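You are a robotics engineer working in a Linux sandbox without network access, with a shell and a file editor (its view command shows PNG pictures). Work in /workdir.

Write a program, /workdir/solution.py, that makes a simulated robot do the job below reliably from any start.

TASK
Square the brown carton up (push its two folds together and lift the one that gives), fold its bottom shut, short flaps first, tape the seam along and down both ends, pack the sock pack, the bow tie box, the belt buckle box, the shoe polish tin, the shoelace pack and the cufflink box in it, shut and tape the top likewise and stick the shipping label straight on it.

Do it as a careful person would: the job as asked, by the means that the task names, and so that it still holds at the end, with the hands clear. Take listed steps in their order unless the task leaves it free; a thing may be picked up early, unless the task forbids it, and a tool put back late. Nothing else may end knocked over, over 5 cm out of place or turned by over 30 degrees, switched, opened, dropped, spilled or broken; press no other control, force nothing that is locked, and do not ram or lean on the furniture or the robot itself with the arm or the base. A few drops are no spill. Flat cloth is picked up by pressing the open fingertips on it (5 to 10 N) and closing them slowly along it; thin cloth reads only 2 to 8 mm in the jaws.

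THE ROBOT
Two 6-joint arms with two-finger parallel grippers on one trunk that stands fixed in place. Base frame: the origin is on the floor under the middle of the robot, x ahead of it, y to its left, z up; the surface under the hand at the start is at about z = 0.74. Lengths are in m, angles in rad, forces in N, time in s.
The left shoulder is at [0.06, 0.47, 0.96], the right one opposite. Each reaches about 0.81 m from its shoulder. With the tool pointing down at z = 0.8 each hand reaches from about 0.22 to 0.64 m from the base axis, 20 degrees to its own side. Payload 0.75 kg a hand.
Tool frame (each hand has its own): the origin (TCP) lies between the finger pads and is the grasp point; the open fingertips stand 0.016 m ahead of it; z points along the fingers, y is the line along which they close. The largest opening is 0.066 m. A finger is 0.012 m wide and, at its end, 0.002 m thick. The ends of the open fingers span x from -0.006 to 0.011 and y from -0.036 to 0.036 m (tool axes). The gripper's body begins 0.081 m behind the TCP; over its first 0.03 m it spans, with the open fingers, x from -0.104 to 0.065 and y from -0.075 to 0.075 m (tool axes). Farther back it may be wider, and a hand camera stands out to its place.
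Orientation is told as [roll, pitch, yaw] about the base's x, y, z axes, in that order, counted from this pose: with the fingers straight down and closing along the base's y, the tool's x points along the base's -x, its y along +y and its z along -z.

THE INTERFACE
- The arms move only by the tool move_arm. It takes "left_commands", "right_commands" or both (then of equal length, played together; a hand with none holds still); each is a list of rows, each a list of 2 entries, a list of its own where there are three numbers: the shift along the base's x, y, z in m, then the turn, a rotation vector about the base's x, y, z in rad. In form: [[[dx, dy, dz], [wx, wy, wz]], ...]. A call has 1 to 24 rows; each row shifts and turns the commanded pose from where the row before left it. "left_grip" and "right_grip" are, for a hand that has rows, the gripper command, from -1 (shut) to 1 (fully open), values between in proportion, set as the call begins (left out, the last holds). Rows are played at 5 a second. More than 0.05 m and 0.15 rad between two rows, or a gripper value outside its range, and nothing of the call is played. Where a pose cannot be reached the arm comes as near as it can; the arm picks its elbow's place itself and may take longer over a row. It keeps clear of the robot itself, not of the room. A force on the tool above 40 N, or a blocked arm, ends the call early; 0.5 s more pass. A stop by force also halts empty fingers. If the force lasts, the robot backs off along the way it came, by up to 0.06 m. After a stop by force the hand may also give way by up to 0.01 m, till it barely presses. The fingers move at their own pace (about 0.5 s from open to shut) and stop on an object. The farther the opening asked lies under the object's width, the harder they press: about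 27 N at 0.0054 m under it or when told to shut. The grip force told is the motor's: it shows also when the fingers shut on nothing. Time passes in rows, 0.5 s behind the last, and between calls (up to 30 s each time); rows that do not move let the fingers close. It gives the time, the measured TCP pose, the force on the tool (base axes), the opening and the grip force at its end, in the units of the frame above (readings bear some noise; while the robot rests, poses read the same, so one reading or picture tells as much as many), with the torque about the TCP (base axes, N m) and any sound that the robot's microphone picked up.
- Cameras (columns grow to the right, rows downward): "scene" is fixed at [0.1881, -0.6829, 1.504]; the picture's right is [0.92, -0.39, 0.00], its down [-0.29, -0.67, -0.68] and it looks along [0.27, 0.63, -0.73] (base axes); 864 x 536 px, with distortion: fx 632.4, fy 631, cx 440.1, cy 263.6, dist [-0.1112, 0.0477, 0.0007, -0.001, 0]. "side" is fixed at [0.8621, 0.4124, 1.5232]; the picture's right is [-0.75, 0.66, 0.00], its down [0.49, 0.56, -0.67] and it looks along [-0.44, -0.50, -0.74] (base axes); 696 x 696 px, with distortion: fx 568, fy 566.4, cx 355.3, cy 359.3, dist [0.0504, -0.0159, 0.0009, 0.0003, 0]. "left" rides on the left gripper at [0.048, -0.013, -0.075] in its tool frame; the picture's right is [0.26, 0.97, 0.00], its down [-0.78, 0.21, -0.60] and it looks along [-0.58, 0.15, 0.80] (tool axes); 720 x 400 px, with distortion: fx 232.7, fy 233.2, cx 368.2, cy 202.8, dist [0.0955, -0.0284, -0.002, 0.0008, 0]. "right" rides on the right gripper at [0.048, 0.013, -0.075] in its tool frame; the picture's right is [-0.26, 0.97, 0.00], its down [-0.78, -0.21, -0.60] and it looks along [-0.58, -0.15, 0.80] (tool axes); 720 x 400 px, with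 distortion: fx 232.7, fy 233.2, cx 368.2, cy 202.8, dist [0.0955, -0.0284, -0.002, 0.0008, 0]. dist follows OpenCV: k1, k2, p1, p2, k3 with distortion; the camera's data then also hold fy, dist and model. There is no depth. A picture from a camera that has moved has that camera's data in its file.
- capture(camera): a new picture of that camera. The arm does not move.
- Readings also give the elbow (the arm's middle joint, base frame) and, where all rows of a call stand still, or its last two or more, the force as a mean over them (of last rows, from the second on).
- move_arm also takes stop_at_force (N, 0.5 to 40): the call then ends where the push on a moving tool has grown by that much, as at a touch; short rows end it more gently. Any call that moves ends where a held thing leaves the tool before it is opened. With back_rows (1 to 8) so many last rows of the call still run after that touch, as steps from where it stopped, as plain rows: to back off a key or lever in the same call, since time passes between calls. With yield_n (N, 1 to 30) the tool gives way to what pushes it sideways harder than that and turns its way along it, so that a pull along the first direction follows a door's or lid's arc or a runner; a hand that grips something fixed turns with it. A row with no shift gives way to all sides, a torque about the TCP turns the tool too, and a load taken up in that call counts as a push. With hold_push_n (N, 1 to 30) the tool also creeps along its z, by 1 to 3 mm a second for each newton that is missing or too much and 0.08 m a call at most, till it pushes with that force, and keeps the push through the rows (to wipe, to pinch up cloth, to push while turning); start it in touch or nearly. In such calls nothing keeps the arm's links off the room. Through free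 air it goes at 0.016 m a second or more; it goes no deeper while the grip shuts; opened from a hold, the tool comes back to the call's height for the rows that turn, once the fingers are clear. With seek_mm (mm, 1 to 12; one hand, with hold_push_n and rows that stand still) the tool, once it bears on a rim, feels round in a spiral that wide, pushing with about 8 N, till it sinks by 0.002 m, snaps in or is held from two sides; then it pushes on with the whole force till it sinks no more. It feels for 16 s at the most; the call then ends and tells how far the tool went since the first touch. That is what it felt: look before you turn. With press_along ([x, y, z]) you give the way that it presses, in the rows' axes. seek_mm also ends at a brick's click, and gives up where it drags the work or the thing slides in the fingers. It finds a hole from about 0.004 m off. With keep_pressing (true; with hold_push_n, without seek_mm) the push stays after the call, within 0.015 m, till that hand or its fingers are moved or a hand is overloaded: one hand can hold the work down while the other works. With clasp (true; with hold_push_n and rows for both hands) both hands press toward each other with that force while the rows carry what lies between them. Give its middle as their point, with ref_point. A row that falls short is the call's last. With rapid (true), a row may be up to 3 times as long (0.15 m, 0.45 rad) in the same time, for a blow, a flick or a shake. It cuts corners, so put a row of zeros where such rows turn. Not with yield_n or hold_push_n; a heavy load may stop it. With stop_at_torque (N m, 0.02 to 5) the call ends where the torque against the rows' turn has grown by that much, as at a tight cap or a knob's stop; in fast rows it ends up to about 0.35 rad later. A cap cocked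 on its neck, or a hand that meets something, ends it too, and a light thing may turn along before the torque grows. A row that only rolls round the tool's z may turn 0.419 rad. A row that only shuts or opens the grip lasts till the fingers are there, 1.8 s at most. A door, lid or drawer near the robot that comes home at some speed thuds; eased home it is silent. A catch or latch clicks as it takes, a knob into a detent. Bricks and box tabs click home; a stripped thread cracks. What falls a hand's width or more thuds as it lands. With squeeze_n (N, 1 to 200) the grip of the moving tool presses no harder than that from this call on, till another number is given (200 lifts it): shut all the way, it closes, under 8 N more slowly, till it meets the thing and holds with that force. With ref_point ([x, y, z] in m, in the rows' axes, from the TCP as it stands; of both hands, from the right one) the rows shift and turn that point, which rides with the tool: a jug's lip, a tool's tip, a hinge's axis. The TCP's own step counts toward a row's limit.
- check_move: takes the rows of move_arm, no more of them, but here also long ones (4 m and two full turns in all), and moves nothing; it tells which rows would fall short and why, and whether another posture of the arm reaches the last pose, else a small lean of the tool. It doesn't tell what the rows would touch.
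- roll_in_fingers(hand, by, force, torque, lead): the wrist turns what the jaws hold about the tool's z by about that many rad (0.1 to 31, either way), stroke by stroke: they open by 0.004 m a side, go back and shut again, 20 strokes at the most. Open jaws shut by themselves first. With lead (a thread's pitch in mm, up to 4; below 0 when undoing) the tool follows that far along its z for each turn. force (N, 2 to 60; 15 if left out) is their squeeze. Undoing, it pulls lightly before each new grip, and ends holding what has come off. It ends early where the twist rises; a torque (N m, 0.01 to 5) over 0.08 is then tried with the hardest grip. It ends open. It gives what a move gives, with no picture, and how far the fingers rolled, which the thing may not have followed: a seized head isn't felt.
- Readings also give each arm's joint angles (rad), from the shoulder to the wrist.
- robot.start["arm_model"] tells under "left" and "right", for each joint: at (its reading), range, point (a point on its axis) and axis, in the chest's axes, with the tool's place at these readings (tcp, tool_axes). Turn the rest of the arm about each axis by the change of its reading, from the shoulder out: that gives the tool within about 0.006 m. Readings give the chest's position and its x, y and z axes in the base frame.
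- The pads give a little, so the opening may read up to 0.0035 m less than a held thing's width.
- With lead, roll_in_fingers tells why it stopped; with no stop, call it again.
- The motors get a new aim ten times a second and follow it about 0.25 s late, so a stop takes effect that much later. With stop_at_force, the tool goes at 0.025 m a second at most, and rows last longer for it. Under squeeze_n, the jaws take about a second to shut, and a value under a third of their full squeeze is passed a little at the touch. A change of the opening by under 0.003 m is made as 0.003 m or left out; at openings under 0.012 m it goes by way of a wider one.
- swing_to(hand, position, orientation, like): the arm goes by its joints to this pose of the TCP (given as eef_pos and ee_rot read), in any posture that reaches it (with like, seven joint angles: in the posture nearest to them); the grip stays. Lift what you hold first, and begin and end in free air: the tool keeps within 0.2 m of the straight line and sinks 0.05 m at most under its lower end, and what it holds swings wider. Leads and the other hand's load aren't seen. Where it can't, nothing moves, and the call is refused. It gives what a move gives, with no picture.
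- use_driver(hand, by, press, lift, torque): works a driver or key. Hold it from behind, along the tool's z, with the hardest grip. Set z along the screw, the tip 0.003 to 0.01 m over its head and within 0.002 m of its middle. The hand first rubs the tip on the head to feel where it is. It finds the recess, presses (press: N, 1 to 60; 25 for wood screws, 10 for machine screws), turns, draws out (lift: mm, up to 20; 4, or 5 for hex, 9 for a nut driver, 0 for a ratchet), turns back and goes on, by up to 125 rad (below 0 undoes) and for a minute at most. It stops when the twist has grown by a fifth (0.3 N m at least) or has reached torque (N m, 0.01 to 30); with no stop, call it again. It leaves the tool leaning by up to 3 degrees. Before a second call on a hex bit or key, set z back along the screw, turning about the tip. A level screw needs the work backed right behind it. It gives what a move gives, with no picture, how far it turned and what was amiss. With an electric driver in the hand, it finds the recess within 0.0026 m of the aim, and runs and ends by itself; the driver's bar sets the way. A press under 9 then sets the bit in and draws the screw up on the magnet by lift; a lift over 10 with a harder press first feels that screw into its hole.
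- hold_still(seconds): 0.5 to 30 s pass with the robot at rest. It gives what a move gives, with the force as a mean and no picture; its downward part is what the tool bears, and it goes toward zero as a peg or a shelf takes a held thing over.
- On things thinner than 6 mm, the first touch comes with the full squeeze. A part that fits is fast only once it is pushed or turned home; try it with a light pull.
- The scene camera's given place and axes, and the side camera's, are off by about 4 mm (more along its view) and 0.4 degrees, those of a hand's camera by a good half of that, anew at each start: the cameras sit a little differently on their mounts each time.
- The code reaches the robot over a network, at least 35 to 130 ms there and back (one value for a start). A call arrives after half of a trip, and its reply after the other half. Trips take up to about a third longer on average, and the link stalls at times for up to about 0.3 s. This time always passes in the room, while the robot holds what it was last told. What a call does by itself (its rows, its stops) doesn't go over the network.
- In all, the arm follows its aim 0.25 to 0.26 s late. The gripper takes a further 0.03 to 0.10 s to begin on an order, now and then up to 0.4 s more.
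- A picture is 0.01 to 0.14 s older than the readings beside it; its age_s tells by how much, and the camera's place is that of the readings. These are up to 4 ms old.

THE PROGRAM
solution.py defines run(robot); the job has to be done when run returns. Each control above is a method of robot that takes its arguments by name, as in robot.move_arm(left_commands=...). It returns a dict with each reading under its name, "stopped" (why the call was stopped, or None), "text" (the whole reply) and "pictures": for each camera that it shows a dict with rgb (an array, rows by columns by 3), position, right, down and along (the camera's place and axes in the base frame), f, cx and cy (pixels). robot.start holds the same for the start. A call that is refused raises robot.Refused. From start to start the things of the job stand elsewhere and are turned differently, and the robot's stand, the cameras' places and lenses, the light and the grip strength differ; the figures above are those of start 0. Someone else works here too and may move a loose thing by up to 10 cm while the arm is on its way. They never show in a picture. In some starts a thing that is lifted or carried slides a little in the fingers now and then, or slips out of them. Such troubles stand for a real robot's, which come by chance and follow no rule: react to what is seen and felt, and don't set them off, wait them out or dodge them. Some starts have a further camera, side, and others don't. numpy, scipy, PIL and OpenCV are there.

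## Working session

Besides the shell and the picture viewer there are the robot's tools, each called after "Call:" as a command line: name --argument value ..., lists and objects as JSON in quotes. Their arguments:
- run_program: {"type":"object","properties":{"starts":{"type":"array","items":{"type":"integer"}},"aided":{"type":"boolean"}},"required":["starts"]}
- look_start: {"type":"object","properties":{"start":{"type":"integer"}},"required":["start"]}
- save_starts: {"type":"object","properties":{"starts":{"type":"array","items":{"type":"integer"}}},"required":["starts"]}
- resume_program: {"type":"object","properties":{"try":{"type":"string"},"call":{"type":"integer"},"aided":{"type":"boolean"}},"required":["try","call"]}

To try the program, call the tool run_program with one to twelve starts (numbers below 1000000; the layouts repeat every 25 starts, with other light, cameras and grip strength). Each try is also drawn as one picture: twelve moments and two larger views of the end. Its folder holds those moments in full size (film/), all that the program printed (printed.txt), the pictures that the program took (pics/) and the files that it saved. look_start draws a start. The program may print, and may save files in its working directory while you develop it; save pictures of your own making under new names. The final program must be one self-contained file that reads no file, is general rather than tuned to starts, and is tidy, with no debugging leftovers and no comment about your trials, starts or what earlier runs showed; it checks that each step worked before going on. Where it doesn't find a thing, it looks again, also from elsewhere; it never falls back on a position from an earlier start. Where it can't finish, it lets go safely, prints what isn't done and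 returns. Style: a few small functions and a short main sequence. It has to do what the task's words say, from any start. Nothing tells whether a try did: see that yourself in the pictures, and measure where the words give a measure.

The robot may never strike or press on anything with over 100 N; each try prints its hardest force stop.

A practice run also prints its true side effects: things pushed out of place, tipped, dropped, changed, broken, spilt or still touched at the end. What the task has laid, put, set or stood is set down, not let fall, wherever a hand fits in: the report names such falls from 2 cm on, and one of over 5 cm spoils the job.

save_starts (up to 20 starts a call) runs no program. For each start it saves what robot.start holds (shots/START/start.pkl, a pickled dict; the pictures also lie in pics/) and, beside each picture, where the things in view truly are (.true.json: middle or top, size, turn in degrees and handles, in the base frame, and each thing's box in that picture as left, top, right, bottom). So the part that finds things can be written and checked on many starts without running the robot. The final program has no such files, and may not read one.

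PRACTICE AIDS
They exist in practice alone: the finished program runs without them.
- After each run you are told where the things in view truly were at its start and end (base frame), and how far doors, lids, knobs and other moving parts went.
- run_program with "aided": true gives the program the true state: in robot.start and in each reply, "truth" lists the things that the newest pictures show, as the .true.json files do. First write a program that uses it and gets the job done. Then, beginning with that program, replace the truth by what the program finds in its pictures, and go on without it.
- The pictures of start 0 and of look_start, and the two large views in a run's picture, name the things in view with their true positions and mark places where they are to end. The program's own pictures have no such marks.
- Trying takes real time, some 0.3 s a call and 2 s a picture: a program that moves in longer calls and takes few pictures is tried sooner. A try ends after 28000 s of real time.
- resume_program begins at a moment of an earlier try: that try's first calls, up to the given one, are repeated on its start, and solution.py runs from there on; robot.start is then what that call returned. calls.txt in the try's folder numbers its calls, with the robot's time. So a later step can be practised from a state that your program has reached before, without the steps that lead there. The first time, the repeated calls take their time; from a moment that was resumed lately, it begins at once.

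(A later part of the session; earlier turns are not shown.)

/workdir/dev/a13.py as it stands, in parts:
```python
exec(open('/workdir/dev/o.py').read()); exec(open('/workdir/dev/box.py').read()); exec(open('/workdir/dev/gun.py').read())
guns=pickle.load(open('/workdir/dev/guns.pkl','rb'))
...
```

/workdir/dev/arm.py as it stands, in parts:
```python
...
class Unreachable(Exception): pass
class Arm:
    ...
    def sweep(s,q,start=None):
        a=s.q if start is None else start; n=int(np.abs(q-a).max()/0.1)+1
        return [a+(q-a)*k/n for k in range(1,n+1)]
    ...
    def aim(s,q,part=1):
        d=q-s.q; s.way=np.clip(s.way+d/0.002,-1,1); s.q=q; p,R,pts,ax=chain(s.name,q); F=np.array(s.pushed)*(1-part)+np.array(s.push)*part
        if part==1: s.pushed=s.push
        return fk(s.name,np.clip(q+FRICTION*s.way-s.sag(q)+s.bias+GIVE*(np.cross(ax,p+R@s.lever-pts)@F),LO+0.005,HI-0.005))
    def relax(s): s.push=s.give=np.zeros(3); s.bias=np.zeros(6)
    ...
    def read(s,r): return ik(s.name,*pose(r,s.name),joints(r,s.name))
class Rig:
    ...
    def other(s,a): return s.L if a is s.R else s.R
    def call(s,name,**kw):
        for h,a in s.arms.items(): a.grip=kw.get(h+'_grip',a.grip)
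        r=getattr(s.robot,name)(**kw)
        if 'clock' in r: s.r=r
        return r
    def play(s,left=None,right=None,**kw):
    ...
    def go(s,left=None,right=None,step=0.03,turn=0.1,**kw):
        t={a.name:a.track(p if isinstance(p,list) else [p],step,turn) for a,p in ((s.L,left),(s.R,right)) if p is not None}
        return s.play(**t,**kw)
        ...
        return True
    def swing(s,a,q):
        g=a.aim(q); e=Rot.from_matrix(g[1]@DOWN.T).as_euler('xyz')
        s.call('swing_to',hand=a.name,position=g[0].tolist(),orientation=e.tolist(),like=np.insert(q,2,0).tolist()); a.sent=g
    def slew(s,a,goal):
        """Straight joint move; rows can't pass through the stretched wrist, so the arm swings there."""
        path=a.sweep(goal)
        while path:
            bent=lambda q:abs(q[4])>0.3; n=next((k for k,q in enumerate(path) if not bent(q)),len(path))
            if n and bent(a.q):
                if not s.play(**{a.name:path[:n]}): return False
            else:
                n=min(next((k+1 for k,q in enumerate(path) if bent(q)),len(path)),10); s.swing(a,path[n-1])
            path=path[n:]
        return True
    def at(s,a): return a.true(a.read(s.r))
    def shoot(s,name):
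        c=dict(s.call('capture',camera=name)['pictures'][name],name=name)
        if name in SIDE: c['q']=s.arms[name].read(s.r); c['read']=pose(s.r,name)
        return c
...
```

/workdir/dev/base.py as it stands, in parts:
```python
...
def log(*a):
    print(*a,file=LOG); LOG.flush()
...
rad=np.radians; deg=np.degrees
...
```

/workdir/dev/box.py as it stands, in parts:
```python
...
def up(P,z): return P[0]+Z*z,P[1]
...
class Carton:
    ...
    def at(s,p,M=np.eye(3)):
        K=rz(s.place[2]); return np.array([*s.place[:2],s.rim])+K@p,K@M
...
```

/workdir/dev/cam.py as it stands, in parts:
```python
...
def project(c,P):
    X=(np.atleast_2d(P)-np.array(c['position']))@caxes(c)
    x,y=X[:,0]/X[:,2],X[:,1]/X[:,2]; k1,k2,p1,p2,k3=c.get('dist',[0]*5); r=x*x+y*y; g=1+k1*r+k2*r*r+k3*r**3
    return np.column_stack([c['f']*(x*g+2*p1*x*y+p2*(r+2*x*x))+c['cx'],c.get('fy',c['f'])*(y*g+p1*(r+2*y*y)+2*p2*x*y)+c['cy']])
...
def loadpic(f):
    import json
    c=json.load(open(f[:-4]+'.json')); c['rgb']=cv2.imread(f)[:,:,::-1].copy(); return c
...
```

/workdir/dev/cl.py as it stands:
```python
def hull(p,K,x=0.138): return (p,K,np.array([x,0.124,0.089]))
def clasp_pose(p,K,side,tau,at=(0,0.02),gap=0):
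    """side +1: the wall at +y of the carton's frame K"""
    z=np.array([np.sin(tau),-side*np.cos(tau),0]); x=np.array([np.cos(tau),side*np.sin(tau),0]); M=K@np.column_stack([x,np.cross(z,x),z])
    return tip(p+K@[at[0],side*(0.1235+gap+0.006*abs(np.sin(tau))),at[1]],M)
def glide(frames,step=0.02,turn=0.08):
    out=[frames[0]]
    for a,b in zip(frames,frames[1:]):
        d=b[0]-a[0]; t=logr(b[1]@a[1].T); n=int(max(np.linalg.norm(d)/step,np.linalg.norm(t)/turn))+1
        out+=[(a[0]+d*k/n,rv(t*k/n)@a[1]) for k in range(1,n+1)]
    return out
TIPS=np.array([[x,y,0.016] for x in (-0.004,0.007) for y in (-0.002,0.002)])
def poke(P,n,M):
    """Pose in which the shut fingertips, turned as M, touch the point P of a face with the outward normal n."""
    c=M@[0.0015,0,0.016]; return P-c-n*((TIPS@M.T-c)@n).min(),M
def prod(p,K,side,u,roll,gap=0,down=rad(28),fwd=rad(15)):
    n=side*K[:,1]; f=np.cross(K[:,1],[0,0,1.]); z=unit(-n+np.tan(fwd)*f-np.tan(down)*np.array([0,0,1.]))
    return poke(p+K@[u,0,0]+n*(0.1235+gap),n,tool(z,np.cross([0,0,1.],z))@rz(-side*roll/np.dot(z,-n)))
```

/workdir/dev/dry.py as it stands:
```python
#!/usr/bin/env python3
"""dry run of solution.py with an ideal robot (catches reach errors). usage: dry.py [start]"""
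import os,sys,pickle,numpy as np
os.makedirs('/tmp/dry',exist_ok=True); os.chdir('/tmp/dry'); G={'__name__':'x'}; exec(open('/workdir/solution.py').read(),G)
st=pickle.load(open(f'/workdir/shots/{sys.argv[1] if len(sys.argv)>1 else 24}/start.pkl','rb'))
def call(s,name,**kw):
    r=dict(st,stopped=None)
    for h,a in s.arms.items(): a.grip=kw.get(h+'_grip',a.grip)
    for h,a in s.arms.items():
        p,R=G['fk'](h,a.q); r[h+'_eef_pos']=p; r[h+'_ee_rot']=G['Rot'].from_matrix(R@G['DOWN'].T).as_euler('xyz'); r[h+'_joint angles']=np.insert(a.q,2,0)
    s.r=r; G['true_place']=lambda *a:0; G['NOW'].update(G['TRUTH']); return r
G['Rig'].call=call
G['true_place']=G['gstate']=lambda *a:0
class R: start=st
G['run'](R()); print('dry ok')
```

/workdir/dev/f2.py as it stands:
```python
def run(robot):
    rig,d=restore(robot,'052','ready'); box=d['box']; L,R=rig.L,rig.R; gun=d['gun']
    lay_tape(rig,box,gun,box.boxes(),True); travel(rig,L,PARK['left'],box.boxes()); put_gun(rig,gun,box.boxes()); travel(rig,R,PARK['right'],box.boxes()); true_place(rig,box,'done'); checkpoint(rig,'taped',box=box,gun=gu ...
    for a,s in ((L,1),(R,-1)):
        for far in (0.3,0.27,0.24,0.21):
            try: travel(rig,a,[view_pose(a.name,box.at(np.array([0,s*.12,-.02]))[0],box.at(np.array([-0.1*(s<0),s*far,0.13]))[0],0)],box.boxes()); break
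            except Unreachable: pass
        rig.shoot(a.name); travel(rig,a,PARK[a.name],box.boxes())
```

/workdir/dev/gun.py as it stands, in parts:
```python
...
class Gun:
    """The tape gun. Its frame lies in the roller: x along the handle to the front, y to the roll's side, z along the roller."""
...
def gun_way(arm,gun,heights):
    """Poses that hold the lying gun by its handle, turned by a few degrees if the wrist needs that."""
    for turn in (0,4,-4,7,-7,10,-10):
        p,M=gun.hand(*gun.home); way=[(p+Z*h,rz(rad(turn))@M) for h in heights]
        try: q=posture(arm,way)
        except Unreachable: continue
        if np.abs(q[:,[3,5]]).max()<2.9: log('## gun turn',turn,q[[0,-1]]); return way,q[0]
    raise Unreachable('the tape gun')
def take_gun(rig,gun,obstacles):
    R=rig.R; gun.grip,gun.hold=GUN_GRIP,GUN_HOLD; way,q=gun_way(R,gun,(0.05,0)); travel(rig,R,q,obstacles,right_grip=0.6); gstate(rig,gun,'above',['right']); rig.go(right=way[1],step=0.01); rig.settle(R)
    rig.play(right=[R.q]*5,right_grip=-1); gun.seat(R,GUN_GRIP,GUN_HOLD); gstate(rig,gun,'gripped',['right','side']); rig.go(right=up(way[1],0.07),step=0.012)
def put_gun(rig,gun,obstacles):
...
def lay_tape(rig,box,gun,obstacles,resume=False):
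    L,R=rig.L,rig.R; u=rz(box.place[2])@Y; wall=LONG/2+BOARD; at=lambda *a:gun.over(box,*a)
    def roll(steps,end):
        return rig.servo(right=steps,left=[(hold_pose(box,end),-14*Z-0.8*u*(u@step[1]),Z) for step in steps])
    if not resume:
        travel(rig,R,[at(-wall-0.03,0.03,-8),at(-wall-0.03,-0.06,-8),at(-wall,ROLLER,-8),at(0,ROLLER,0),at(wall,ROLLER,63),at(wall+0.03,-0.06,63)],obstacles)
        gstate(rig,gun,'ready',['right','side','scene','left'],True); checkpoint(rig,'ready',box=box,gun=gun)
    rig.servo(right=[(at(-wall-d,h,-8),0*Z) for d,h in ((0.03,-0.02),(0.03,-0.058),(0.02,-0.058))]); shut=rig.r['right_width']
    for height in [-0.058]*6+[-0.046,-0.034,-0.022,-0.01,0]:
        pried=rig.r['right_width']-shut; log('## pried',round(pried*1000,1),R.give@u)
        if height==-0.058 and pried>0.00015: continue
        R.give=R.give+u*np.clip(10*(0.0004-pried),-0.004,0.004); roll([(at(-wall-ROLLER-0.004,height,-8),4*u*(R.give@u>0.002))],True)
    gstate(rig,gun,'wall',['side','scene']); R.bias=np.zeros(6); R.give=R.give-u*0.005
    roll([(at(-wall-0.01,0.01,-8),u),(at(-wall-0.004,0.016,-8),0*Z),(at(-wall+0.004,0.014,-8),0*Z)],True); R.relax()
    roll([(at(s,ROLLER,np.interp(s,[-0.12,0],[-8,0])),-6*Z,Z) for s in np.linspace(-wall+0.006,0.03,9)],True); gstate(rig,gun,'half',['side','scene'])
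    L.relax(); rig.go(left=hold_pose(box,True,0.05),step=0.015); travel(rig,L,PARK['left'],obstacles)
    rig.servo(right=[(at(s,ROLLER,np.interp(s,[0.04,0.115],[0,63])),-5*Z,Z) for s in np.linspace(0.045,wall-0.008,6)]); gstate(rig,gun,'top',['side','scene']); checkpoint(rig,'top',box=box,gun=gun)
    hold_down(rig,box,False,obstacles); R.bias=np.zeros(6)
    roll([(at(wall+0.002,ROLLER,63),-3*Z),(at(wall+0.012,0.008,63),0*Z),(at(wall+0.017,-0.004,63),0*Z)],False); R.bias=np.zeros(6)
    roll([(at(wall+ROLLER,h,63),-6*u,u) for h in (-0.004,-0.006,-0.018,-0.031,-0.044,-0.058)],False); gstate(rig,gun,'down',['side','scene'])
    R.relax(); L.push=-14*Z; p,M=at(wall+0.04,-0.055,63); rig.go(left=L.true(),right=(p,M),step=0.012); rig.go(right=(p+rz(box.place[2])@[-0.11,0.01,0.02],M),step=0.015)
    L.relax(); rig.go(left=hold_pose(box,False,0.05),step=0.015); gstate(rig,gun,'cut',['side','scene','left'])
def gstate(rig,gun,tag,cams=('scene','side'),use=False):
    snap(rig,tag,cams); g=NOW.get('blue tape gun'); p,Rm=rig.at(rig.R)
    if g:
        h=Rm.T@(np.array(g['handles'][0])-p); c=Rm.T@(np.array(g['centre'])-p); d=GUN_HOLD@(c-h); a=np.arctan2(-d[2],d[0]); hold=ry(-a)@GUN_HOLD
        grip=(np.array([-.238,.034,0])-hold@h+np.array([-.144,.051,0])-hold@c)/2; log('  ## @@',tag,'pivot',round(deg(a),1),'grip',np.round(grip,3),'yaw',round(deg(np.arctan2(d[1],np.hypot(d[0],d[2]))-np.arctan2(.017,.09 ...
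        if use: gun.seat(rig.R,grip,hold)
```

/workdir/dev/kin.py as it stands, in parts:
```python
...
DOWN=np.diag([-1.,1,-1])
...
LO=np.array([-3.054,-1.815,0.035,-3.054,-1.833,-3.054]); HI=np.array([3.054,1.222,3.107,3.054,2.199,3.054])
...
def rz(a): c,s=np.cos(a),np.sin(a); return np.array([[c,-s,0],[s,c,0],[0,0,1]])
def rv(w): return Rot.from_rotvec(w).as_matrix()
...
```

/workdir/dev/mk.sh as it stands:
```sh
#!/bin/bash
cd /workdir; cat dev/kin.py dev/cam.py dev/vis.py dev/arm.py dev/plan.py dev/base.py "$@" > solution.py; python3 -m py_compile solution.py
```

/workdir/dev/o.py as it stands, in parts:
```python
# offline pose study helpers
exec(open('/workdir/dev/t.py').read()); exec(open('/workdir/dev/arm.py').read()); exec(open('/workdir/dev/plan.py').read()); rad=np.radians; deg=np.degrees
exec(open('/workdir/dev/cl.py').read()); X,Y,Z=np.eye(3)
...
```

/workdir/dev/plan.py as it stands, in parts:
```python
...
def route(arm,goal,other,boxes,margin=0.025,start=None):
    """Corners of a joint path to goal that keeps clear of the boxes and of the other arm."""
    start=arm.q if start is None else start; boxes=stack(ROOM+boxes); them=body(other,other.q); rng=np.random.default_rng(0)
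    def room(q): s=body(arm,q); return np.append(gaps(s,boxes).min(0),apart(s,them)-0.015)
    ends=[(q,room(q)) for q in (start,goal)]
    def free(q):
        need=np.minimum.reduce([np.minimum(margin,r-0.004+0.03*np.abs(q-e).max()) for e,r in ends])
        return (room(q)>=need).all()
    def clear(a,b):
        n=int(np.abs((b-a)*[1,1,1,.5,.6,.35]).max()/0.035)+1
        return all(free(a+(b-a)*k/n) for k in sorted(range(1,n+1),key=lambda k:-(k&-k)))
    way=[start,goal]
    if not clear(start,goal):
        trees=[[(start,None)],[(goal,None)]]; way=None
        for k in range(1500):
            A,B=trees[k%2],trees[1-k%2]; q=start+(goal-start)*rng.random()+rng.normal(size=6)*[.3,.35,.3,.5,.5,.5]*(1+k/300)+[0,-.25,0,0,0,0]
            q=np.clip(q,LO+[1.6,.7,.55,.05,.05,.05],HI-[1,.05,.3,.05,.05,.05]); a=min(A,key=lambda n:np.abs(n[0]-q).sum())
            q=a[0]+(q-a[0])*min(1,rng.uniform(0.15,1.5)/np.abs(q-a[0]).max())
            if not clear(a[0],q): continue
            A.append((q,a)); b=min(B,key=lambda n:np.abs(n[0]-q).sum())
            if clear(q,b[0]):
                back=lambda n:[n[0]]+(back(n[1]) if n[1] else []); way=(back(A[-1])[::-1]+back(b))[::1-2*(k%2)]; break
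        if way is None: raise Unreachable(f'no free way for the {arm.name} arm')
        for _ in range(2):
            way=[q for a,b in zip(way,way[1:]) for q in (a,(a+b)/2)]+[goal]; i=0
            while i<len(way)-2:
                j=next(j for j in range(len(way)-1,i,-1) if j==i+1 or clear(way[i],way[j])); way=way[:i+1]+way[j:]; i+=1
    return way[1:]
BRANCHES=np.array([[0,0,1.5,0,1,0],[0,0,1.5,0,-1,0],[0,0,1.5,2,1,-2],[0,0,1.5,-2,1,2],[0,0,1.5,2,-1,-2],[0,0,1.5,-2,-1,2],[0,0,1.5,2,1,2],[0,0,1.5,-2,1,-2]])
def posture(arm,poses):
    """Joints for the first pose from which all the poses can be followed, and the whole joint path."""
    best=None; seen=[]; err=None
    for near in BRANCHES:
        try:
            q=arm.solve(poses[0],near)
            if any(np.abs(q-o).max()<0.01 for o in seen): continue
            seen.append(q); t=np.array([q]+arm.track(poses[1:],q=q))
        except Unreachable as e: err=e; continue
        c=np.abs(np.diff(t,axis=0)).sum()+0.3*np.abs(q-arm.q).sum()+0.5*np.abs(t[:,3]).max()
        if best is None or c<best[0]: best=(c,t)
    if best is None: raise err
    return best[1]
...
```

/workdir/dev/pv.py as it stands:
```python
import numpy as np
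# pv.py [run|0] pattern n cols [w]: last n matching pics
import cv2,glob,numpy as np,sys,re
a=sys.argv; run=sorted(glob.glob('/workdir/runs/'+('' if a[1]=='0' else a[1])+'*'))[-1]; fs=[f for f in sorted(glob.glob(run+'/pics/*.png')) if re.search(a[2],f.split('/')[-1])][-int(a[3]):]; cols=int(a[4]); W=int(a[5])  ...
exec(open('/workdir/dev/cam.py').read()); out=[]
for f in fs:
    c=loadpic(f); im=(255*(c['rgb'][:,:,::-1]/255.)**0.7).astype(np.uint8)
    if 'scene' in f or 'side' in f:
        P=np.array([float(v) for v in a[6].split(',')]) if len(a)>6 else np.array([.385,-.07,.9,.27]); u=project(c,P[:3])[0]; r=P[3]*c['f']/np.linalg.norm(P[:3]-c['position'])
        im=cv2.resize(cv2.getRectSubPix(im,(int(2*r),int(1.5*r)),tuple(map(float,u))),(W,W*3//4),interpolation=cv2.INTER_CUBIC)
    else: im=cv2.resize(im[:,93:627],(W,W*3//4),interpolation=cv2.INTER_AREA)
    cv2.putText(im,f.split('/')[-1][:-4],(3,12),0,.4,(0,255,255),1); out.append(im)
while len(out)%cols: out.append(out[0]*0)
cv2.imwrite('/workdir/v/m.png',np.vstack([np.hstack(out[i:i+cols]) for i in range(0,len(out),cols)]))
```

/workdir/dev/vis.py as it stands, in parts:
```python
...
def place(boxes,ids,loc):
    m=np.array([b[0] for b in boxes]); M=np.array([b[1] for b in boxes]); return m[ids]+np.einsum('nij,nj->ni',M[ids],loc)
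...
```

View /workdir/v/m.png

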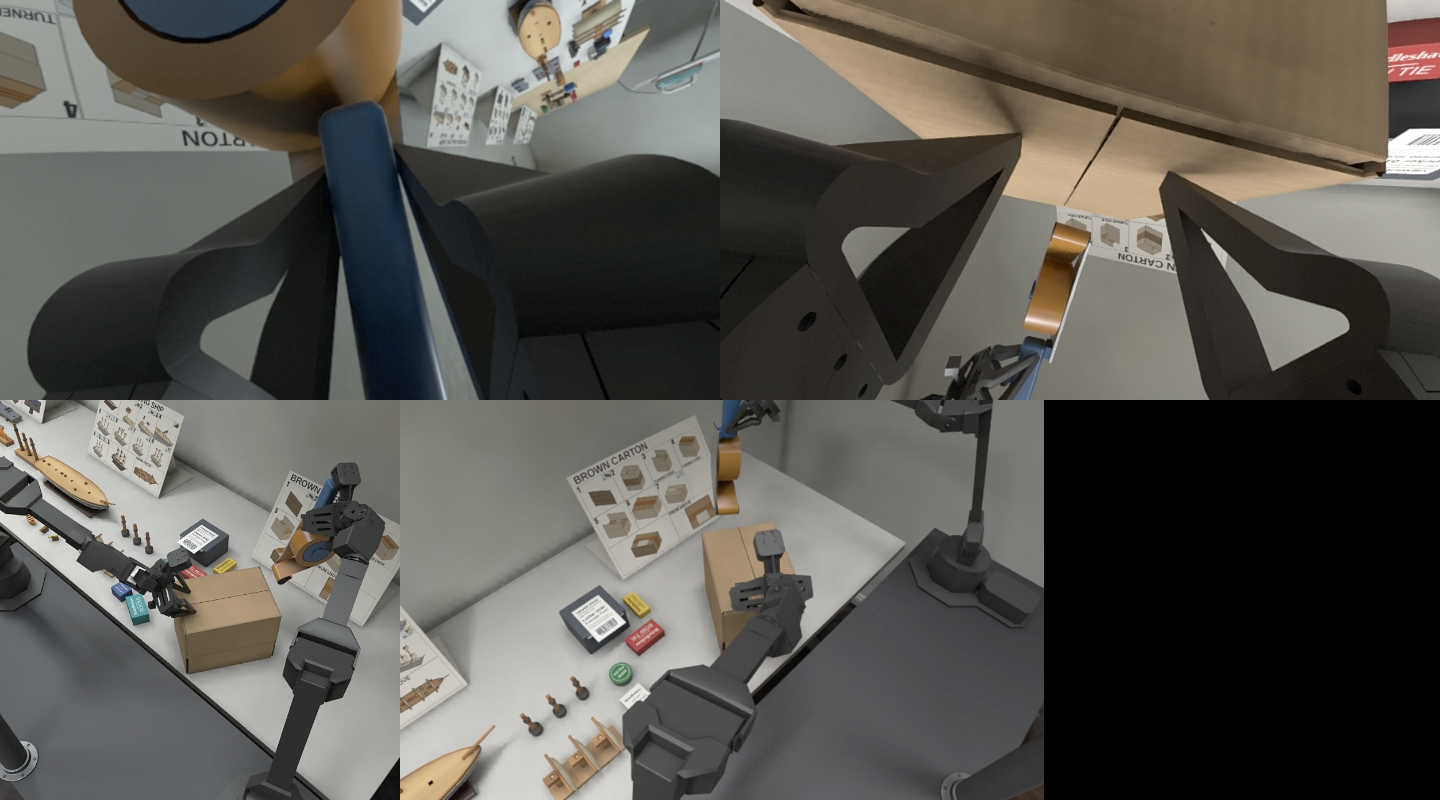

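```bash
cd /workdir; python3 - <<'E'
s=open('dev/gun.py').read()
a=s.index("    for height in [-0.058]*6"); b=s.index("    roll([(at(s,ROLLER,np.interp(s,[-0.12,0]")
s=s[:a]+'''    for reach in np.arange(-wall-0.016,-wall+0.03,0.004):
        roll([(at(reach,-0.058,-8),np.interp(reach+wall,[-0.012,0],[0,4])*u)],True); log('## pried',round((rig.r['right_width']-shut)*1000,1),round(reach+wall,3))
        if rig.r['right_width']-shut>0.00025: break
    for k,h in enumerate(np.linspace(-0.047,0.019,7)):
        roll([(at(reach+0.001*k,h,-8),np.interp(h,[0,0.012],[4,0])*u)],True); log('## pried',round((rig.r['right_width']-shut)*1000,1),round(h,3))
    gstate(rig,gun,'wall',['side','scene']); edge=reach-0.001; R.relax(); roll([(at(edge+0.012,0.019,-8),0*Z)]*2,True); R.relax()
'''+s[b:].replace("np.linspace(-wall+0.006,0.03,9)","np.r_[edge+0.012,np.linspace(edge+0.012,0.03,9)]")
open('dev/gun.py','w').write(s)
E
dev/mk.sh dev/box.py dev/gun.py dev/f2.py && python3 dev/dry.py
```

```text
dry ok
```

Call:
resume_program --try "052_start24" --call 217 --aided true

```text
start 24: the program crashed; ended at 398 s after 72 calls; force stops 0; side effects: tape gun is still touched; picture: runs/054_start24/film.png
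truly, at the start (base frame, m): brown carton middle [0.43, -0.035, 0.742], turned -90.0 degrees; sock pack middle [0.289, 0.184, 0.759], turned 62.0 degrees; brown carton inside top [0.383, -0.035, 0.828], turned -90.0 degrees; bow tie box middle [0.507, 0.162, 0.753], turned 92.0 degrees; belt buckle box middle [0.39, 0.277, 0.752], turned -87.0 degrees; shoe polish tin middle [0.467, 0.264, 0.751], turned 97.0 degrees; shoelace pack middle [0.601, 0.116, 0.75], turned -1.0 degrees; cufflink box middle [0.305, 0.275, 0.755], turned -95.0 degrees; shipping label middle [0.59, 0.225, 0.815], turned -90.0 degrees; small sail middle [0.355, 0.381, 0.779], turned -90.0 degrees; small sail middle [0.355, 0.436, 0.779], turned -90.0 degrees; topmast middle [0.49, 0.355, 0.783], turned -70.0 degrees; brown carton front bottom flap middle [0.334, -0.035, 0.742], turned to 0.0 degrees (shut 90.0, open 0.0); brown carton back bottom flap middle [0.334, -0.205, 0.752], turned to 0.0 degrees (shut 90.0, open 0.0); brown carton left bottom flap middle [0.338, 0.0, 0.749], turned to 0.0 degrees (shut 90.0, open 0.0); brown carton back wall middle [0.43, -0.205, 0.752], turned to 178.0 degrees (shut 90.0, open 0.0)
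truly, at the end (base frame, m): brown carton middle [0.341, -0.137, 0.879], turned -33.0 degrees; sock pack middle [0.289, 0.184, 0.759], turned 62.0 degrees; brown carton inside top [0.388, -0.064, 0.926], turned -33.0 degrees; bow tie box middle [0.507, 0.163, 0.753], turned 92.0 degrees; belt buckle box middle [0.39, 0.277, 0.752], turned -87.0 degrees; shoe polish tin middle [0.467, 0.264, 0.751], turned 97.0 degrees; shoelace pack middle [0.603, 0.117, 0.75], turned -2.0 degrees; cufflink box middle [0.305, 0.275, 0.755], turned -95.0 degrees; shipping label middle [0.59, 0.225, 0.815], turned -90.0 degrees; blue tape gun middle [0.29, -0.228, 1.4], turned 33.0 degrees; small sail middle [0.355, 0.491, 0.779], turned -90.0 degrees; small sail middle [0.355, 0.436, 0.779], turned -90.0 degrees; small sail middle [0.355, 0.381, 0.779], turned -90.0 degrees; sail stand middle [0.355, 0.435, 0.77], turned -90.0 degrees; topmast middle [0.49, 0.475, 0.783], turned -90.0 degrees; model cannon middle [0.306, 0.632, 0.751], turned -115.0 degrees
truly, parts that move: brown carton front bottom flap turns from 90 (shut) to 0 (open) degrees: 0 at the start, 0 to 90.7 on the way, 90.6 at the end; brown carton back bottom flap turns from 90 (shut) to 0 (open) degrees: 0 at the start, 0 to 90.7 on the way, 90.7 at the end; brown carton left bottom flap turns from 90 (shut) to 0 (open) degrees: 0 at the start, 0 to 97.1 on the way, 97 at the end; brown carton back wall turns from 90 (shut) to 0 (open) degrees: 178 at the start, 89.9 to 178 on the way, 90 at the end; brown carton left wall turns from 90 (shut) to 0 (open) degrees: 90 at the start, 90 to 90.1 on the way, 90 at the end; brown carton left top flap turns from 90 (shut) to 0 (open) degrees: 0 at the start, 0 to 0 on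 the way, 0 at the end; brown carton right wall turns from 90 (shut) to 0 (open) degrees: 90 at the start, 90 to 90 on the way, 90 at the end; brown carton right bottom flap turns from 90 (shut) to 0 (open) degrees: 96.6 at the start, 96.5 to 96.6 on the way, 96.5 at the end
Traceback (most recent call last):
  File "solution.py", line 585, in run
    lay_tape(rig,box,gun,box.boxes(),True); travel(rig,L,PARK['left'],box.boxes()); put_gun(rig,gun,box.boxes()); travel(rig,R,PARK['right'],box.boxes()); true_place(rig,box,'done'); checkpoint(rig,'taped',box=box,gun=gun)
                                                                                    ~~~~~~~^^^^^^^^^^^^^^^^^^^^^
  File "solution.py", line 545, in put_gun
    R=rig.R; gun.seat(R,GUN_GRIP,GUN_HOLD); way,q=gun_way(R,gun,(0.11,0.004,-0.002,0.05)); travel(rig,R,q,obstacles); rig.go(right=way[1],step=0.012)
                                                                                           ~~~~~~^^^^^^^^^^^^^^^^^^^
  File "solution.py", line 362, in travel
    return all(rig.slew(arm,q) for q in route(arm,goal,rig.other(arm),boxes))
  File "solution.py", line 362, in <genexpr>
    return all(rig.slew(arm,q) for q in route(arm,goal,rig.other(arm),boxes))
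               ~~~~~~~~^^^^^^^
  File "solution.py", line 258, in slew
    n=min(next((k+1 for k,q in enumerate(path) if bent(q)),len(path)),10); s.swing(a,path[n-1])
                                                                           ~~~~~~~^^^^^^^^^^^^^
  File "solution.py", line 249, in swing
    s.call('swing_to',hand=a.name,position=g[0].tolist(),orientation=e.tolist(),like=np.insert(q,2,0).tolist()); a.sent=g
    ~~~~~~^^^^^^^^^^^^^^^^^^^^^^^^^^^^^^^^^^^^^^^^^^^^^^^^^^^^^^^^^^^^^^^^^^^^^^^^^^^^^^^^^^^^^^^^^^^^^^^^^^^^^
  File "solution.py", line 371, in _logged
    COUNT[0]+=1; r=_call(s,name,**kw)
                   ~~~~~^^^^^^^^^^^^^
  File "solution.py", line 207, in call
    r=getattr(s.robot,name)(**kw)
Refused: it found no way there; nothing moved
```

```bash
cd /workdir; dev/ls '^[0-9]+ r|!!|pried|@@' | sed 's/ f\[[^]]*\]//g' | tr '\n' ' ' | cut -c1-5000; python3 dev/pv.py 0 'side|scene' 8 4 420
```

```text
(no output)
```

View /workdir/v/m.png

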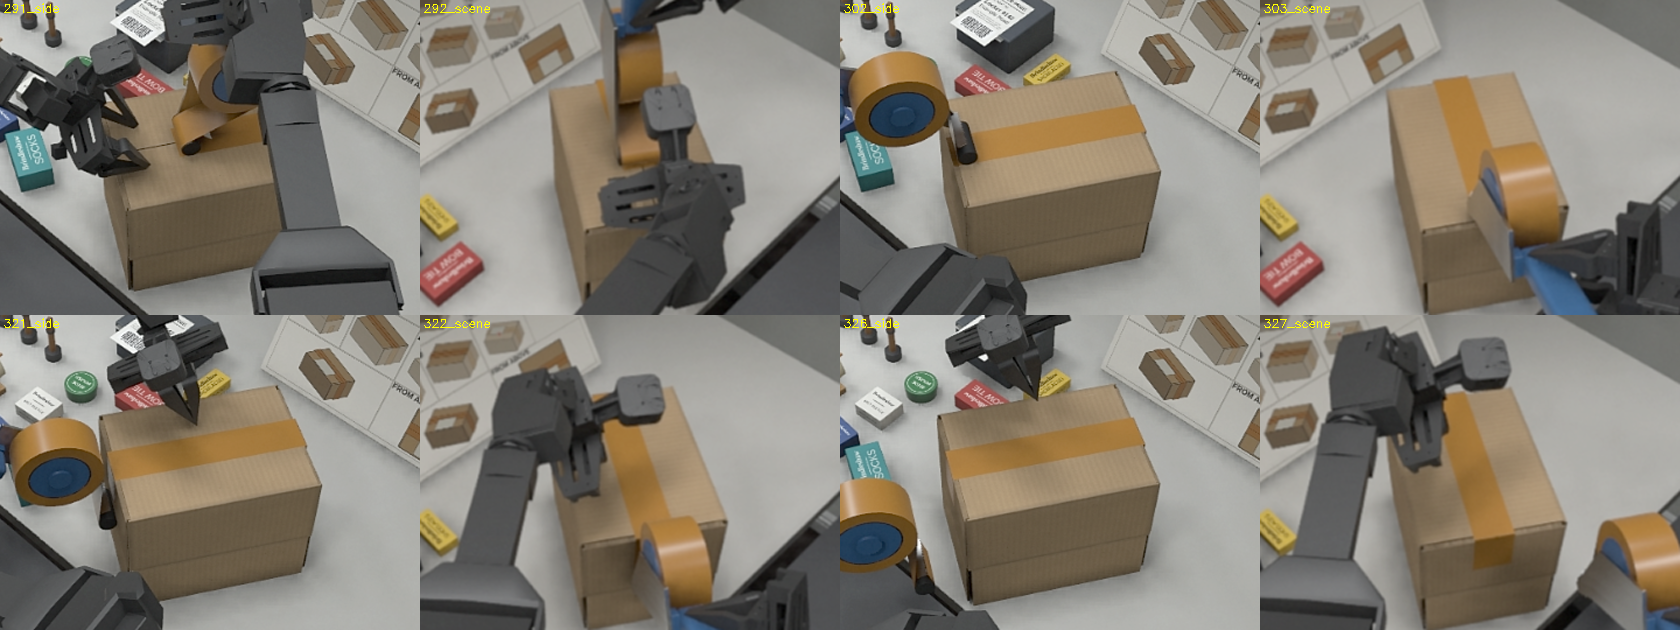

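```bash
cd /workdir; cat dev/t.py; cat > dev/a17.py <<'E'
import sys
exec(open('/workdir/dev/t.py').read())
f=sys.argv[1]; c=loadpic(f); place=np.array([float(v) for v in sys.argv[2].split(',')]); s=float(sys.argv[3]); rim=float(sys.argv[4])
K=rz(np.radians(place[2])); vs=np.arange(-.11,.11,.0004); hs=np.arange(.02,-.13,-.0004); H,V=np.meshgrid(hs,vs,indexing='ij')
P=np.array([*place[:2],rim])+np.column_stack([V.ravel(),np.full(V.size,s*.1235),H.ravel()])@K.T
uv=project(c,P).astype(np.float32).reshape(V.shape+(2,)); im=cv2.remap(c['rgb'][:,:,::-1].copy(),uv[...,0],uv[...,1],cv2.INTER_CUBIC); im=(255*(im/255.)**.7).astype(np.uint8)
for h in np.arange(0,-.11,-.01): y=int((.02-h)/.0004); cv2.line(im,(0,y),(25,y),(0,0,255),1)
cv2.imwrite('/workdir/v/m.png',im)
E
python3 dev/a17.py runs/054_start24/pics/327_scene.png .386,-.063,57 1 .9335
```

```text
exec(open('/workdir/dev/kin.py').read()); exec(open('/workdir/dev/cam.py').read())
np.set_printoptions(precision=4,suppress=True,linewidth=200)
import glob,json,pickle
exec(open('/workdir/dev/vis.py').read())
```

View /workdir/v/m.png

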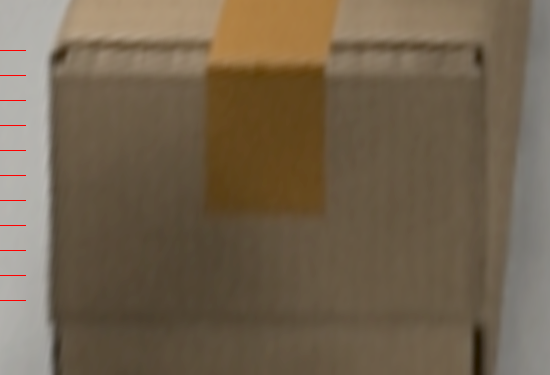

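```bash
cd /workdir; grep -E "^(2[0-9][0-9]) r " runs/052_start24/log.txt | sed 's/ at .* q / /; s/ F .*//' | sed -n '1,12p' | tr '\n' ' '; echo; grep -E "^(27[5-9]|28[0-9]) r |gun turn" runs/054_start24/log.txt | sed 's/ at .* q / /; s/ F .*//' | tr '\n' ' '; cat dev/a13.py
```

```text
200 r [-0.1  -0.37  1.92 -0.01  1.41  0.01] 201 r [-0.02  0.07  2.55  2.43  0.39  0.19] 202 r [-0.01  0.09  2.57  2.49  0.34  0.23] 203 r [-0.01  0.11  2.63  2.67  0.25  0.26] 205 r [-0.02  0.34  2.62  2.85  0.46  0.05] 206 r [-0.02  0.34  2.61  2.86  0.46  0.06] 209 r [-0.01  0.02  2.62  2.45  0.17  0.48] 210 r [0.02 0.   2.33 1.93 0.31 0.19] 211 r [ 0.05 -0.    1.66  0.73  0.67 -0.56] 212 r [ 0.06 -0.    1.48  0.43  0.77 -0.75] 213 r [ 0.36  0.33  1.1   0.63  1.05 -0.71] 218 r [ 0.36  0.36  1.16  0.57  1.05 -0.74] 
275 r [ 1.76  0.66  1.3  -1.37  1.33  0.71] 278 r [ 1.82  0.74  1.09 -1.33  1.42  0.59] 279 r [ 2.    0.5   1.45 -1.28  1.55  0.75] ## gun turn 4 [[-0.0095 -0.1391  2.5757  0.9272  0.111   2.0183] 286 r [ 2.04  0.39  1.28 -1.16  1.68  0.41] 287 r [ 1.2  -0.46  1.8  -0.65  0.34  0.16] 288 r [ 0.9  -0.76  1.98 -0.46 -0.14  0.07] exec(open('/workdir/dev/o.py').read()); exec(open('/workdir/dev/box.py').read()); exec(open('/workdir/dev/gun.py').read())
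guns=pickle.load(open('/workdir/dev/guns.pkl','rb'))
for s in range(25):
    c=json.load(open(f'/workdir/shots/{s}/pics/000_side.true.json'))['things'][0]
    o,yaw,_=guns[s]; yaw=(yaw+np.pi)%(2*np.pi)-np.pi; G=rz(yaw); p=o+G@GUN_GRIP; d=p-shoulder('right'); out=''
    for sl in (25,37,50,75):
        M=G@ry(-rad(sl))@DOWN@rz(np.pi); q=ik('right',p,M,np.array([0,0,2,3*np.sign(yaw-np.arctan2(d[1],d[0])),.5,0])); out+=' | %4.1f %4.1f %4.2f %4.1f'%tuple(q[2:])
    print(s,np.round(p[:2],2),'rel %3.0f r %.2f'%(deg(yaw-np.arctan2(d[1],d[0])),np.hypot(*d[:2])),out,'|',c['centre'][:2],c['yaw']+90)
```

```bash
cd /workdir; python3 - <<'E'
s=open('dev/gun.py').read()
s=s.replace("way=[(p+Z*h,rz(rad(turn))@M) for h in heights]","way=[(p+Z*h,rz(rad(turn))@rv(-4.5*max(h,0)*gun.home[1][:,1])@M) for h in heights]")
s=s.replace("if np.abs(q[:,[3,5]]).max()<2.9:","if np.abs(q[:,[3,5]]).max()<2.9 and q[:,4].min()>0.16:")
s=s.replace("try: q=posture(arm,way)","try: q=posture(arm,way,BRANCHES[BRANCHES[:,4]>0])")
s=s.replace("way,q=gun_way(R,gun,(0.05,0));","way,q=gun_way(R,gun,(0.06,0,0.08));").replace("rig.go(right=up(way[1],0.07),step=0.012)","rig.go(right=way[2],step=0.012)")
s=s.replace("(0.11,0.004,-0.002,0.05)","(0.09,0.004,-0.002,0.06)")
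open('dev/gun.py','w').write(s)
s=open('dev/plan.py').read()
s=s.replace("def posture(arm,poses):","def posture(arm,poses,branches=BRANCHES):").replace("for near in BRANCHES:","for near in branches:")
s=s.replace("q=np.clip(q,LO+[1.6,.7,.55,.05,.05,.05],HI-[1,.05,.3,.05,.05,.05]); a=","q=np.clip(q,LO+[1.6,.7,.55,.05,2.2 if min(start[4],goal[4])>0 else .05,.05],HI-[1,.05,.3,.05,.05,.05]); a=")
a=s.index("    return all(rig.slew")
s=s[:a]+'''    for _ in range(4):
        if all(rig.slew(arm,q) for q in route(arm,goal,rig.other(arm),boxes)): return
    raise Unreachable(f'the {arm.name} arm is held up on its way')
'''
open('dev/plan.py','w').write(s)
s=open('dev/arm.py').read()
a=s.index("    def swing(s,a,q):"); b=s.index("    def at(s,a)")
s=s[:a]+'''    def swing(s,a,q):
        """Let the robot itself take an arm to these joints, which rows can't do past the stretched wrist."""
        before=a.q; g=a.aim(q); e=Rot.from_matrix(g[1]@DOWN.T).as_euler('xyz')
        try: s.call('swing_to',hand=a.name,position=g[0].tolist(),orientation=e.tolist(),like=np.insert(q,2,0).tolist()); a.sent=g
        except s.robot.Refused: a.q=before; s.play(**{a.name:a.sweep(q)})
    def slew(s,a,goal):
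        """Straight joint move; tells whether the arm has got there."""
        path=a.sweep(goal); bent=lambda q:abs(q[4])>(0.12 if min(a.q[4],goal[4])>0.12 else 0.3)
        while path:
            n=next((k for k,q in enumerate(path) if not bent(q)),len(path))
            if n and bent(a.q):
                if not s.play(**{a.name:path[:n]}): return False
            else:
                n=min(next((k+1 for k,q in enumerate(path) if bent(q)),len(path)),10); s.swing(a,path[n-1])
            path=path[n:]; q=a.read(s.r)
            if np.abs(q-a.q).max()>0.5 and abs(a.q[4])>0.12: a.q=q; return False
        return True
'''+s[b:]
open('dev/arm.py','w').write(s)
E
cat > dev/a18.py <<'E'
exec(open('/workdir/dev/o.py').read()); exec(open('/workdir/dev/box.py').read()); exec(open('/workdir/dev/gun.py').read())
guns=pickle.load(open('/workdir/dev/guns.pkl','rb'))
log=lambda *a:print(s,a[1],np.round(a[2][:,3:],2).ravel())
for s in range(25):
    o,yaw,_=guns[s]
    try: gun_way(R,Gun(o,yaw),(0.09,0.004,-0.002,0.06))
    except Unreachable: print(s,'no')
E
head -12 dev/o.py; python3 dev/a18.py
```

```text
# offline pose study helpers
exec(open('/workdir/dev/t.py').read()); exec(open('/workdir/dev/arm.py').read()); exec(open('/workdir/dev/plan.py').read()); rad=np.radians; deg=np.degrees
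exec(open('/workdir/dev/cl.py').read()); X,Y,Z=np.eye(3)
def boxpts(x,y,z,s=0.012):
    g=[np.linspace(a,b,max(2,int((b-a)/s)+1)) for a,b in (x,y,z)]; P=np.stack(np.meshgrid(*g,indexing='ij'),-1).reshape(-1,3)
    on=sum(((P[:,k]==g[k][0])|(P[:,k]==g[k][-1])).astype(int) for k in range(3)); return P[on>=2]
def fingers(w):
    out=[]
    for z in np.linspace(.016,-.075,14):
        f=min((.016-z)/.059,1); x0,x1=-.005-.022*f,.008+.019*f; t=.002+.027*f
        out+=[[x,s*(w/2+y),z] for x in (x0,(x0+x1)/2,x1) for y in (0,t) for s in(1,-1)]
    return np.array(out)Traceback (most recent call last):
  File "/workdir/dev/a18.py", line 6, in <module>
    try: gun_way(R,Gun(o,yaw),(0.09,0.004,-0.002,0.06))
                 ^
NameError: name 'R' is not defined
```

```bash
cd /workdir; sed -n 12,40p dev/o.py; sed -i "s/^guns=pickle/st=pickle.load(open('\/workdir\/shots\/24\/start.pkl','rb')); R=Arm('right',st); guns=pickle/" dev/a18.py; python3 dev/a18.py
```

```text
    return np.array(out)
BODYP=np.vstack([boxpts((-.022,.025),(-.075,.075),(-.097,-.075)),boxpts((-.03,.03),(-.05,.05),(-.135,-.097)),boxpts((-.104,-.07),(-.022,.022),(-.11,-.088)),boxpts((-.118,-.065),(-.022,.022),(-.14,-.11)),boxpts((-.065,-.03),(-.015,.015),(-.135,-.11)),boxpts((.03,.066),(-.026,.026),(-.1,-.07)),[[.037*np.cos(a),.037*np.sin(a),z] for a in np.arange(0,6.28,.6) for z in(-.15,-.17,-.19,-.21)]])
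def pts(P,L): return np.column_stack([P[0]+L@P[1].T,np.zeros(len(L))])
def standing(c,psi,rim,long=0,short=0):
    R=rz(psi)@ry(np.pi/2); return carton_boxes(np.array([c[0],c[1],rim-TALL/2])-R@[0,0,SHORT/2],R,np.pi/2,rad([long,short,long,short]))
def reach(h,poses,show=False):
    best=(-9,None,'')
    for near in BRANCHES:
        q=near*1.; Q=[]
        for p,R in poses:
            q=ik(h,p,R,q)
            if q is None: return (-1-max(np.linalg.norm(p-R[:,2]*WRIST-shoulder(h)) for p,R in poses),None,'far')
            Q.append(q)
        Q=np.array(Q); ms=[(Q-LO).min(),(HI-Q).min(),np.abs(Q[:,4]).min()-0.15,Q[:,2].min()-0.6,(.9-np.abs(np.diff(Q,axis=0)).max()) if len(Q)>1 else 9]; m=min(ms)
        if m>best[0]: best=(m,Q,'lhsej'[np.argmin(ms)])
    return best
def search(f,x0,sig,n=1500,seed=0):
    rng=np.random.default_rng(seed); x=np.array(x0,float); b=f(x)
    for k in range(n):
        y=x+rng.normal(size=len(x))*sig*rng.choice([1,.3,.1])*(rng.random(len(x))<.5); s=f(y)
        if s>=b: x,b=y,s
    return x,b
0 7 [2.38 0.78 0.27 2.37 0.65 0.29]
1 4 [2.38 0.71 0.34 2.34 0.57 0.39]
2 0 [2.2  0.82 0.33 2.19 0.68 0.35]
3 0 [1.72 0.93 0.49 1.69 0.79 0.52]
4 0 [2.14 0.77 0.41 2.1  0.64 0.46]
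5 7 [2.84 0.74 0.11 2.84 0.61 0.12]
6 -4 [2.82 0.78 0.1  2.83 0.65 0.11]
7 0 [2.19 0.86 0.27 2.21 0.73 0.28]
8 0 [2.22 0.85 0.27 2.23 0.72 0.29]
9 0 [2.34 0.51 0.52 2.17 0.38 0.68]
10 0 [2.27 0.65 0.46 2.18 0.52 0.55]
11 10 [2.4  0.8  0.25 2.39 0.66 0.27]
12 0 [2.35 0.69 0.37 2.29 0.56 0.42]
13 -4 [2.88 0.74 0.09 2.88 0.61 0.1 ]
14 0 [2.31 0.77 0.32 2.29 0.64 0.35]
15 no
16 7 [2.89 0.78 0.08 2.89 0.65 0.08]
17 4 [2.35 0.79 0.28 2.34 0.65 0.3 ]
18 no
19 0 [2.1  0.79 0.41 2.06 0.66 0.46]
20 4 [2.45 0.69 0.31 2.41 0.56 0.36]
21 -4 [-2.85  0.83 -0.08 -2.86  0.7  -0.08]
22 7 [2.37 0.78 0.27 2.36 0.65 0.3 ]
23 7 [2.37 0.77 0.28 2.35 0.64 0.31]
24 4 [2.83 0.85 0.07 2.85 0.72 0.07]
```

```bash
cd /workdir; python3 - <<'E'
s=open('dev/gun.py').read()
a=s.index("        try: q=posture"); b=s.index("    raise Unreachable('the tape gun')")
s=s[:a]+'''        try: q=posture(arm,way,lambda q:np.abs(q[:,[3,5]]).max()<2.92 and q[:,4].min()>0.16); log('## gun turn',turn,q[[0,-1]]); return way,q[0]
        except Unreachable: pass
'''+s[b:]
open('dev/gun.py','w').write(s)
s=open('dev/plan.py').read()
s=s.replace("def posture(arm,poses,branches=BRANCHES):","def posture(arm,poses,fits=lambda q:True):").replace("for near in branches:","for near in BRANCHES:")
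s=s.replace("best=None; seen=[]; err=None","best=None; seen=[]; err=Unreachable(f'the {arm.name} arm has no fit posture')").replace("if best is None or c<best[0]: best=(c,t)","if fits(t) and (best is None or c<best[0]): best=(c,t)")
s=s.replace("[0,0,1.5,2,1,2],[0,0,1.5,-2,1,-2]])","[0,0,1.5,3,1,0],[0,0,1.5,-3,1,0],[0,0,1.5,2,1,2],[0,0,1.5,-2,1,-2]])")
open('dev/plan.py','w').write(s)
E
python3 dev/a18.py | tr '\n' ';'; dev/mk.sh dev/box.py dev/gun.py dev/f2.py && python3 dev/dry.py
```

```text
0 0 [2.64 0.76 0.18 2.64 0.63 0.19];1 0 [2.53 0.69 0.27 2.49 0.55 0.31];2 0 [2.2  0.82 0.33 2.19 0.68 0.35];3 0 [1.72 0.93 0.49 1.69 0.79 0.52];4 0 [2.14 0.77 0.41 2.1  0.64 0.46];5 7 [2.84 0.74 0.11 2.84 0.61 0.12];6 0 [2.67 0.79 0.15 2.67 0.66 0.16];7 0 [2.19 0.86 0.27 2.21 0.73 0.28];8 0 [2.22 0.85 0.27 2.23 0.72 0.29];9 0 [2.34 0.51 0.52 2.17 0.38 0.68];10 0 [2.27 0.65 0.46 2.18 0.52 0.55];11 0 [2.78 0.77 0.12 2.78 0.64 0.13];12 0 [2.35 0.69 0.37 2.29 0.56 0.42];13 0 [2.72 0.75 0.15 2.72 0.62 0.16];14 0 [2.31 0.77 0.32 2.29 0.64 0.35];15 7 [2.81 0.62 0.16 2.78 0.49 0.19];16 7 [2.89 0.78 0.08 2.89 0.65 0.08];17 0 [2.49 0.77 0.23 2.49 0.64 0.25];18 -4 [-2.92  0.7  -0.09 -2.91  0.56 -0.1 ];19 0 [2.1  0.79 0.41 2.06 0.66 0.46];20 0 [2.6  0.67 0.24 2.57 0.54 0.28];21 -4 [-2.85  0.83 -0.08 -2.86  0.7  -0.08];22 0 [2.64 0.76 0.18 2.63 0.63 0.19];23 0 [2.63 0.75 0.19 2.62 0.61 0.21];24 4 [2.83 0.85 0.07 2.85 0.72 0.07];dry ok
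```

Call:
resume_program --try "052_start24" --call 217 --aided true

```text
start 24: the program ran to its end; ended at 424 s after 85 calls; force stops 0; side effects: none; picture: runs/055_start24/film.png
truly, at the start (base frame, m): brown carton middle [0.43, -0.035, 0.742], turned -90.0 degrees; sock pack middle [0.289, 0.184, 0.759], turned 62.0 degrees; brown carton inside top [0.383, -0.035, 0.828], turned -90.0 degrees; bow tie box middle [0.507, 0.162, 0.753], turned 92.0 degrees; belt buckle box middle [0.39, 0.277, 0.752], turned -87.0 degrees; shoe polish tin middle [0.467, 0.264, 0.751], turned 97.0 degrees; shoelace pack middle [0.601, 0.116, 0.75], turned -1.0 degrees; cufflink box middle [0.305, 0.275, 0.755], turned -95.0 degrees; shipping label middle [0.59, 0.225, 0.815], turned -90.0 degrees; small sail middle [0.355, 0.381, 0.779], turned -90.0 degrees; small sail middle [0.355, 0.436, 0.779], turned -90.0 degrees; topmast middle [0.49, 0.355, 0.783], turned -70.0 degrees; brown carton front bottom flap middle [0.334, -0.035, 0.742], turned to 0.0 degrees (shut 90.0, open 0.0); brown carton back bottom flap middle [0.334, -0.205, 0.752], turned to 0.0 degrees (shut 90.0, open 0.0); brown carton left bottom flap middle [0.338, 0.0, 0.749], turned to 0.0 degrees (shut 90.0, open 0.0); brown carton back wall middle [0.43, -0.205, 0.752], turned to 178.0 degrees (shut 90.0, open 0.0)
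truly, at the end (base frame, m): brown carton middle [0.342, -0.137, 0.879], turned -33.0 degrees; sock pack middle [0.289, 0.184, 0.759], turned 62.0 degrees; brown carton inside top [0.389, -0.064, 0.926], turned -33.0 degrees; bow tie box middle [0.507, 0.163, 0.753], turned 92.0 degrees; belt buckle box middle [0.39, 0.277, 0.752], turned -87.0 degrees; shoe polish tin middle [0.467, 0.264, 0.751], turned 97.0 degrees; shoelace pack middle [0.603, 0.117, 0.75], turned -2.0 degrees; cufflink box middle [0.305, 0.275, 0.755], turned -95.0 degrees; shipping label middle [0.59, 0.225, 0.815], turned -90.0 degrees; small sail middle [0.355, 0.491, 0.779], turned -90.0 degrees; small sail middle [0.355, 0.436, 0.779], turned -90.0 degrees; small sail middle [0.355, 0.381, 0.779], turned -90.0 degrees; sail stand middle [0.355, 0.435, 0.77], turned -90.0 degrees; blue tape gun middle [0.441, -0.438, 0.769], turned 9.0 degrees; topmast middle [0.49, 0.475, 0.783], turned -90.0 degrees; topmast middle [0.49, 0.415, 0.783], turned -80.0 degrees
truly, parts that move: brown carton front bottom flap turns from 90 (shut) to 0 (open) degrees: 0 at the start, 0 to 90.7 on the way, 90.6 at the end; brown carton back bottom flap turns from 90 (shut) to 0 (open) degrees: 0 at the start, 0 to 90.7 on the way, 90.7 at the end; brown carton left bottom flap turns from 90 (shut) to 0 (open) degrees: 0 at the start, 0 to 97.1 on the way, 97 at the end; brown carton back wall turns from 90 (shut) to 0 (open) degrees: 178 at the start, 89.9 to 178 on the way, 90 at the end; brown carton left wall turns from 90 (shut) to 0 (open) degrees: 90 at the start, 90 to 90.1 on the way, 90 at the end; brown carton left top flap turns from 90 (shut) to 0 (open) degrees: 0 at the start, 0 to 0 on the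 way, 0 at the end; brown carton right wall turns from 90 (shut) to 0 (open) degrees: 90 at the start, 90 to 90 on the way, 90 at the end; brown carton right bottom flap turns from 90 (shut) to 0 (open) degrees: 96.5 at the start, 96.4 to 96.5 on the way, 96.4 at the end
```

```bash
cd /workdir; dev/ls '!!|@@|CHECK|place' | sed 's/ f\[[^]]*\]//g' | tr '\n' ' ' | cut -c1-1500; python3 dev/pv.py 0 'right|left|side|scene' 4 4 420
```

```text
 !! ['heard: rip']  !! ['heard: rip']  ## @@ wall pivot 5.8 grip [-0.192 0.036 -0.001] yaw 2.3  !! ['heard: rip']  !! ['heard: rip']  !! ['heard: rip']  !! ['heard: rip']  !! ['heard: rip']  !! ['heard: rip']  ## @@ half pivot 5.8 grip [-0.192 0.035 0.001] yaw 0.2  !! ['heard: rip']  !! ['heard: rip']  !! ['heard: rip']  !! ['heard: rip']  ## @@ top pivot 6.0 grip [-0.192 0.031 0.004] yaw 4.5 CHECKPOINT top 259  !! ['heard: rip']  !! ['heard: rip']  ## @@ down pivot 6.3 grip [-0.194 0.03 0.004] yaw -6.7  !! ['heard: snap']  ## @@ cut pivot 5.6 grip [-0.194 0.03 0.005] yaw -6.6  ## place [0.389 -0.064] 57.0 was [0.385 -0.068] 57.0 CHECKPOINT taped 297 
```

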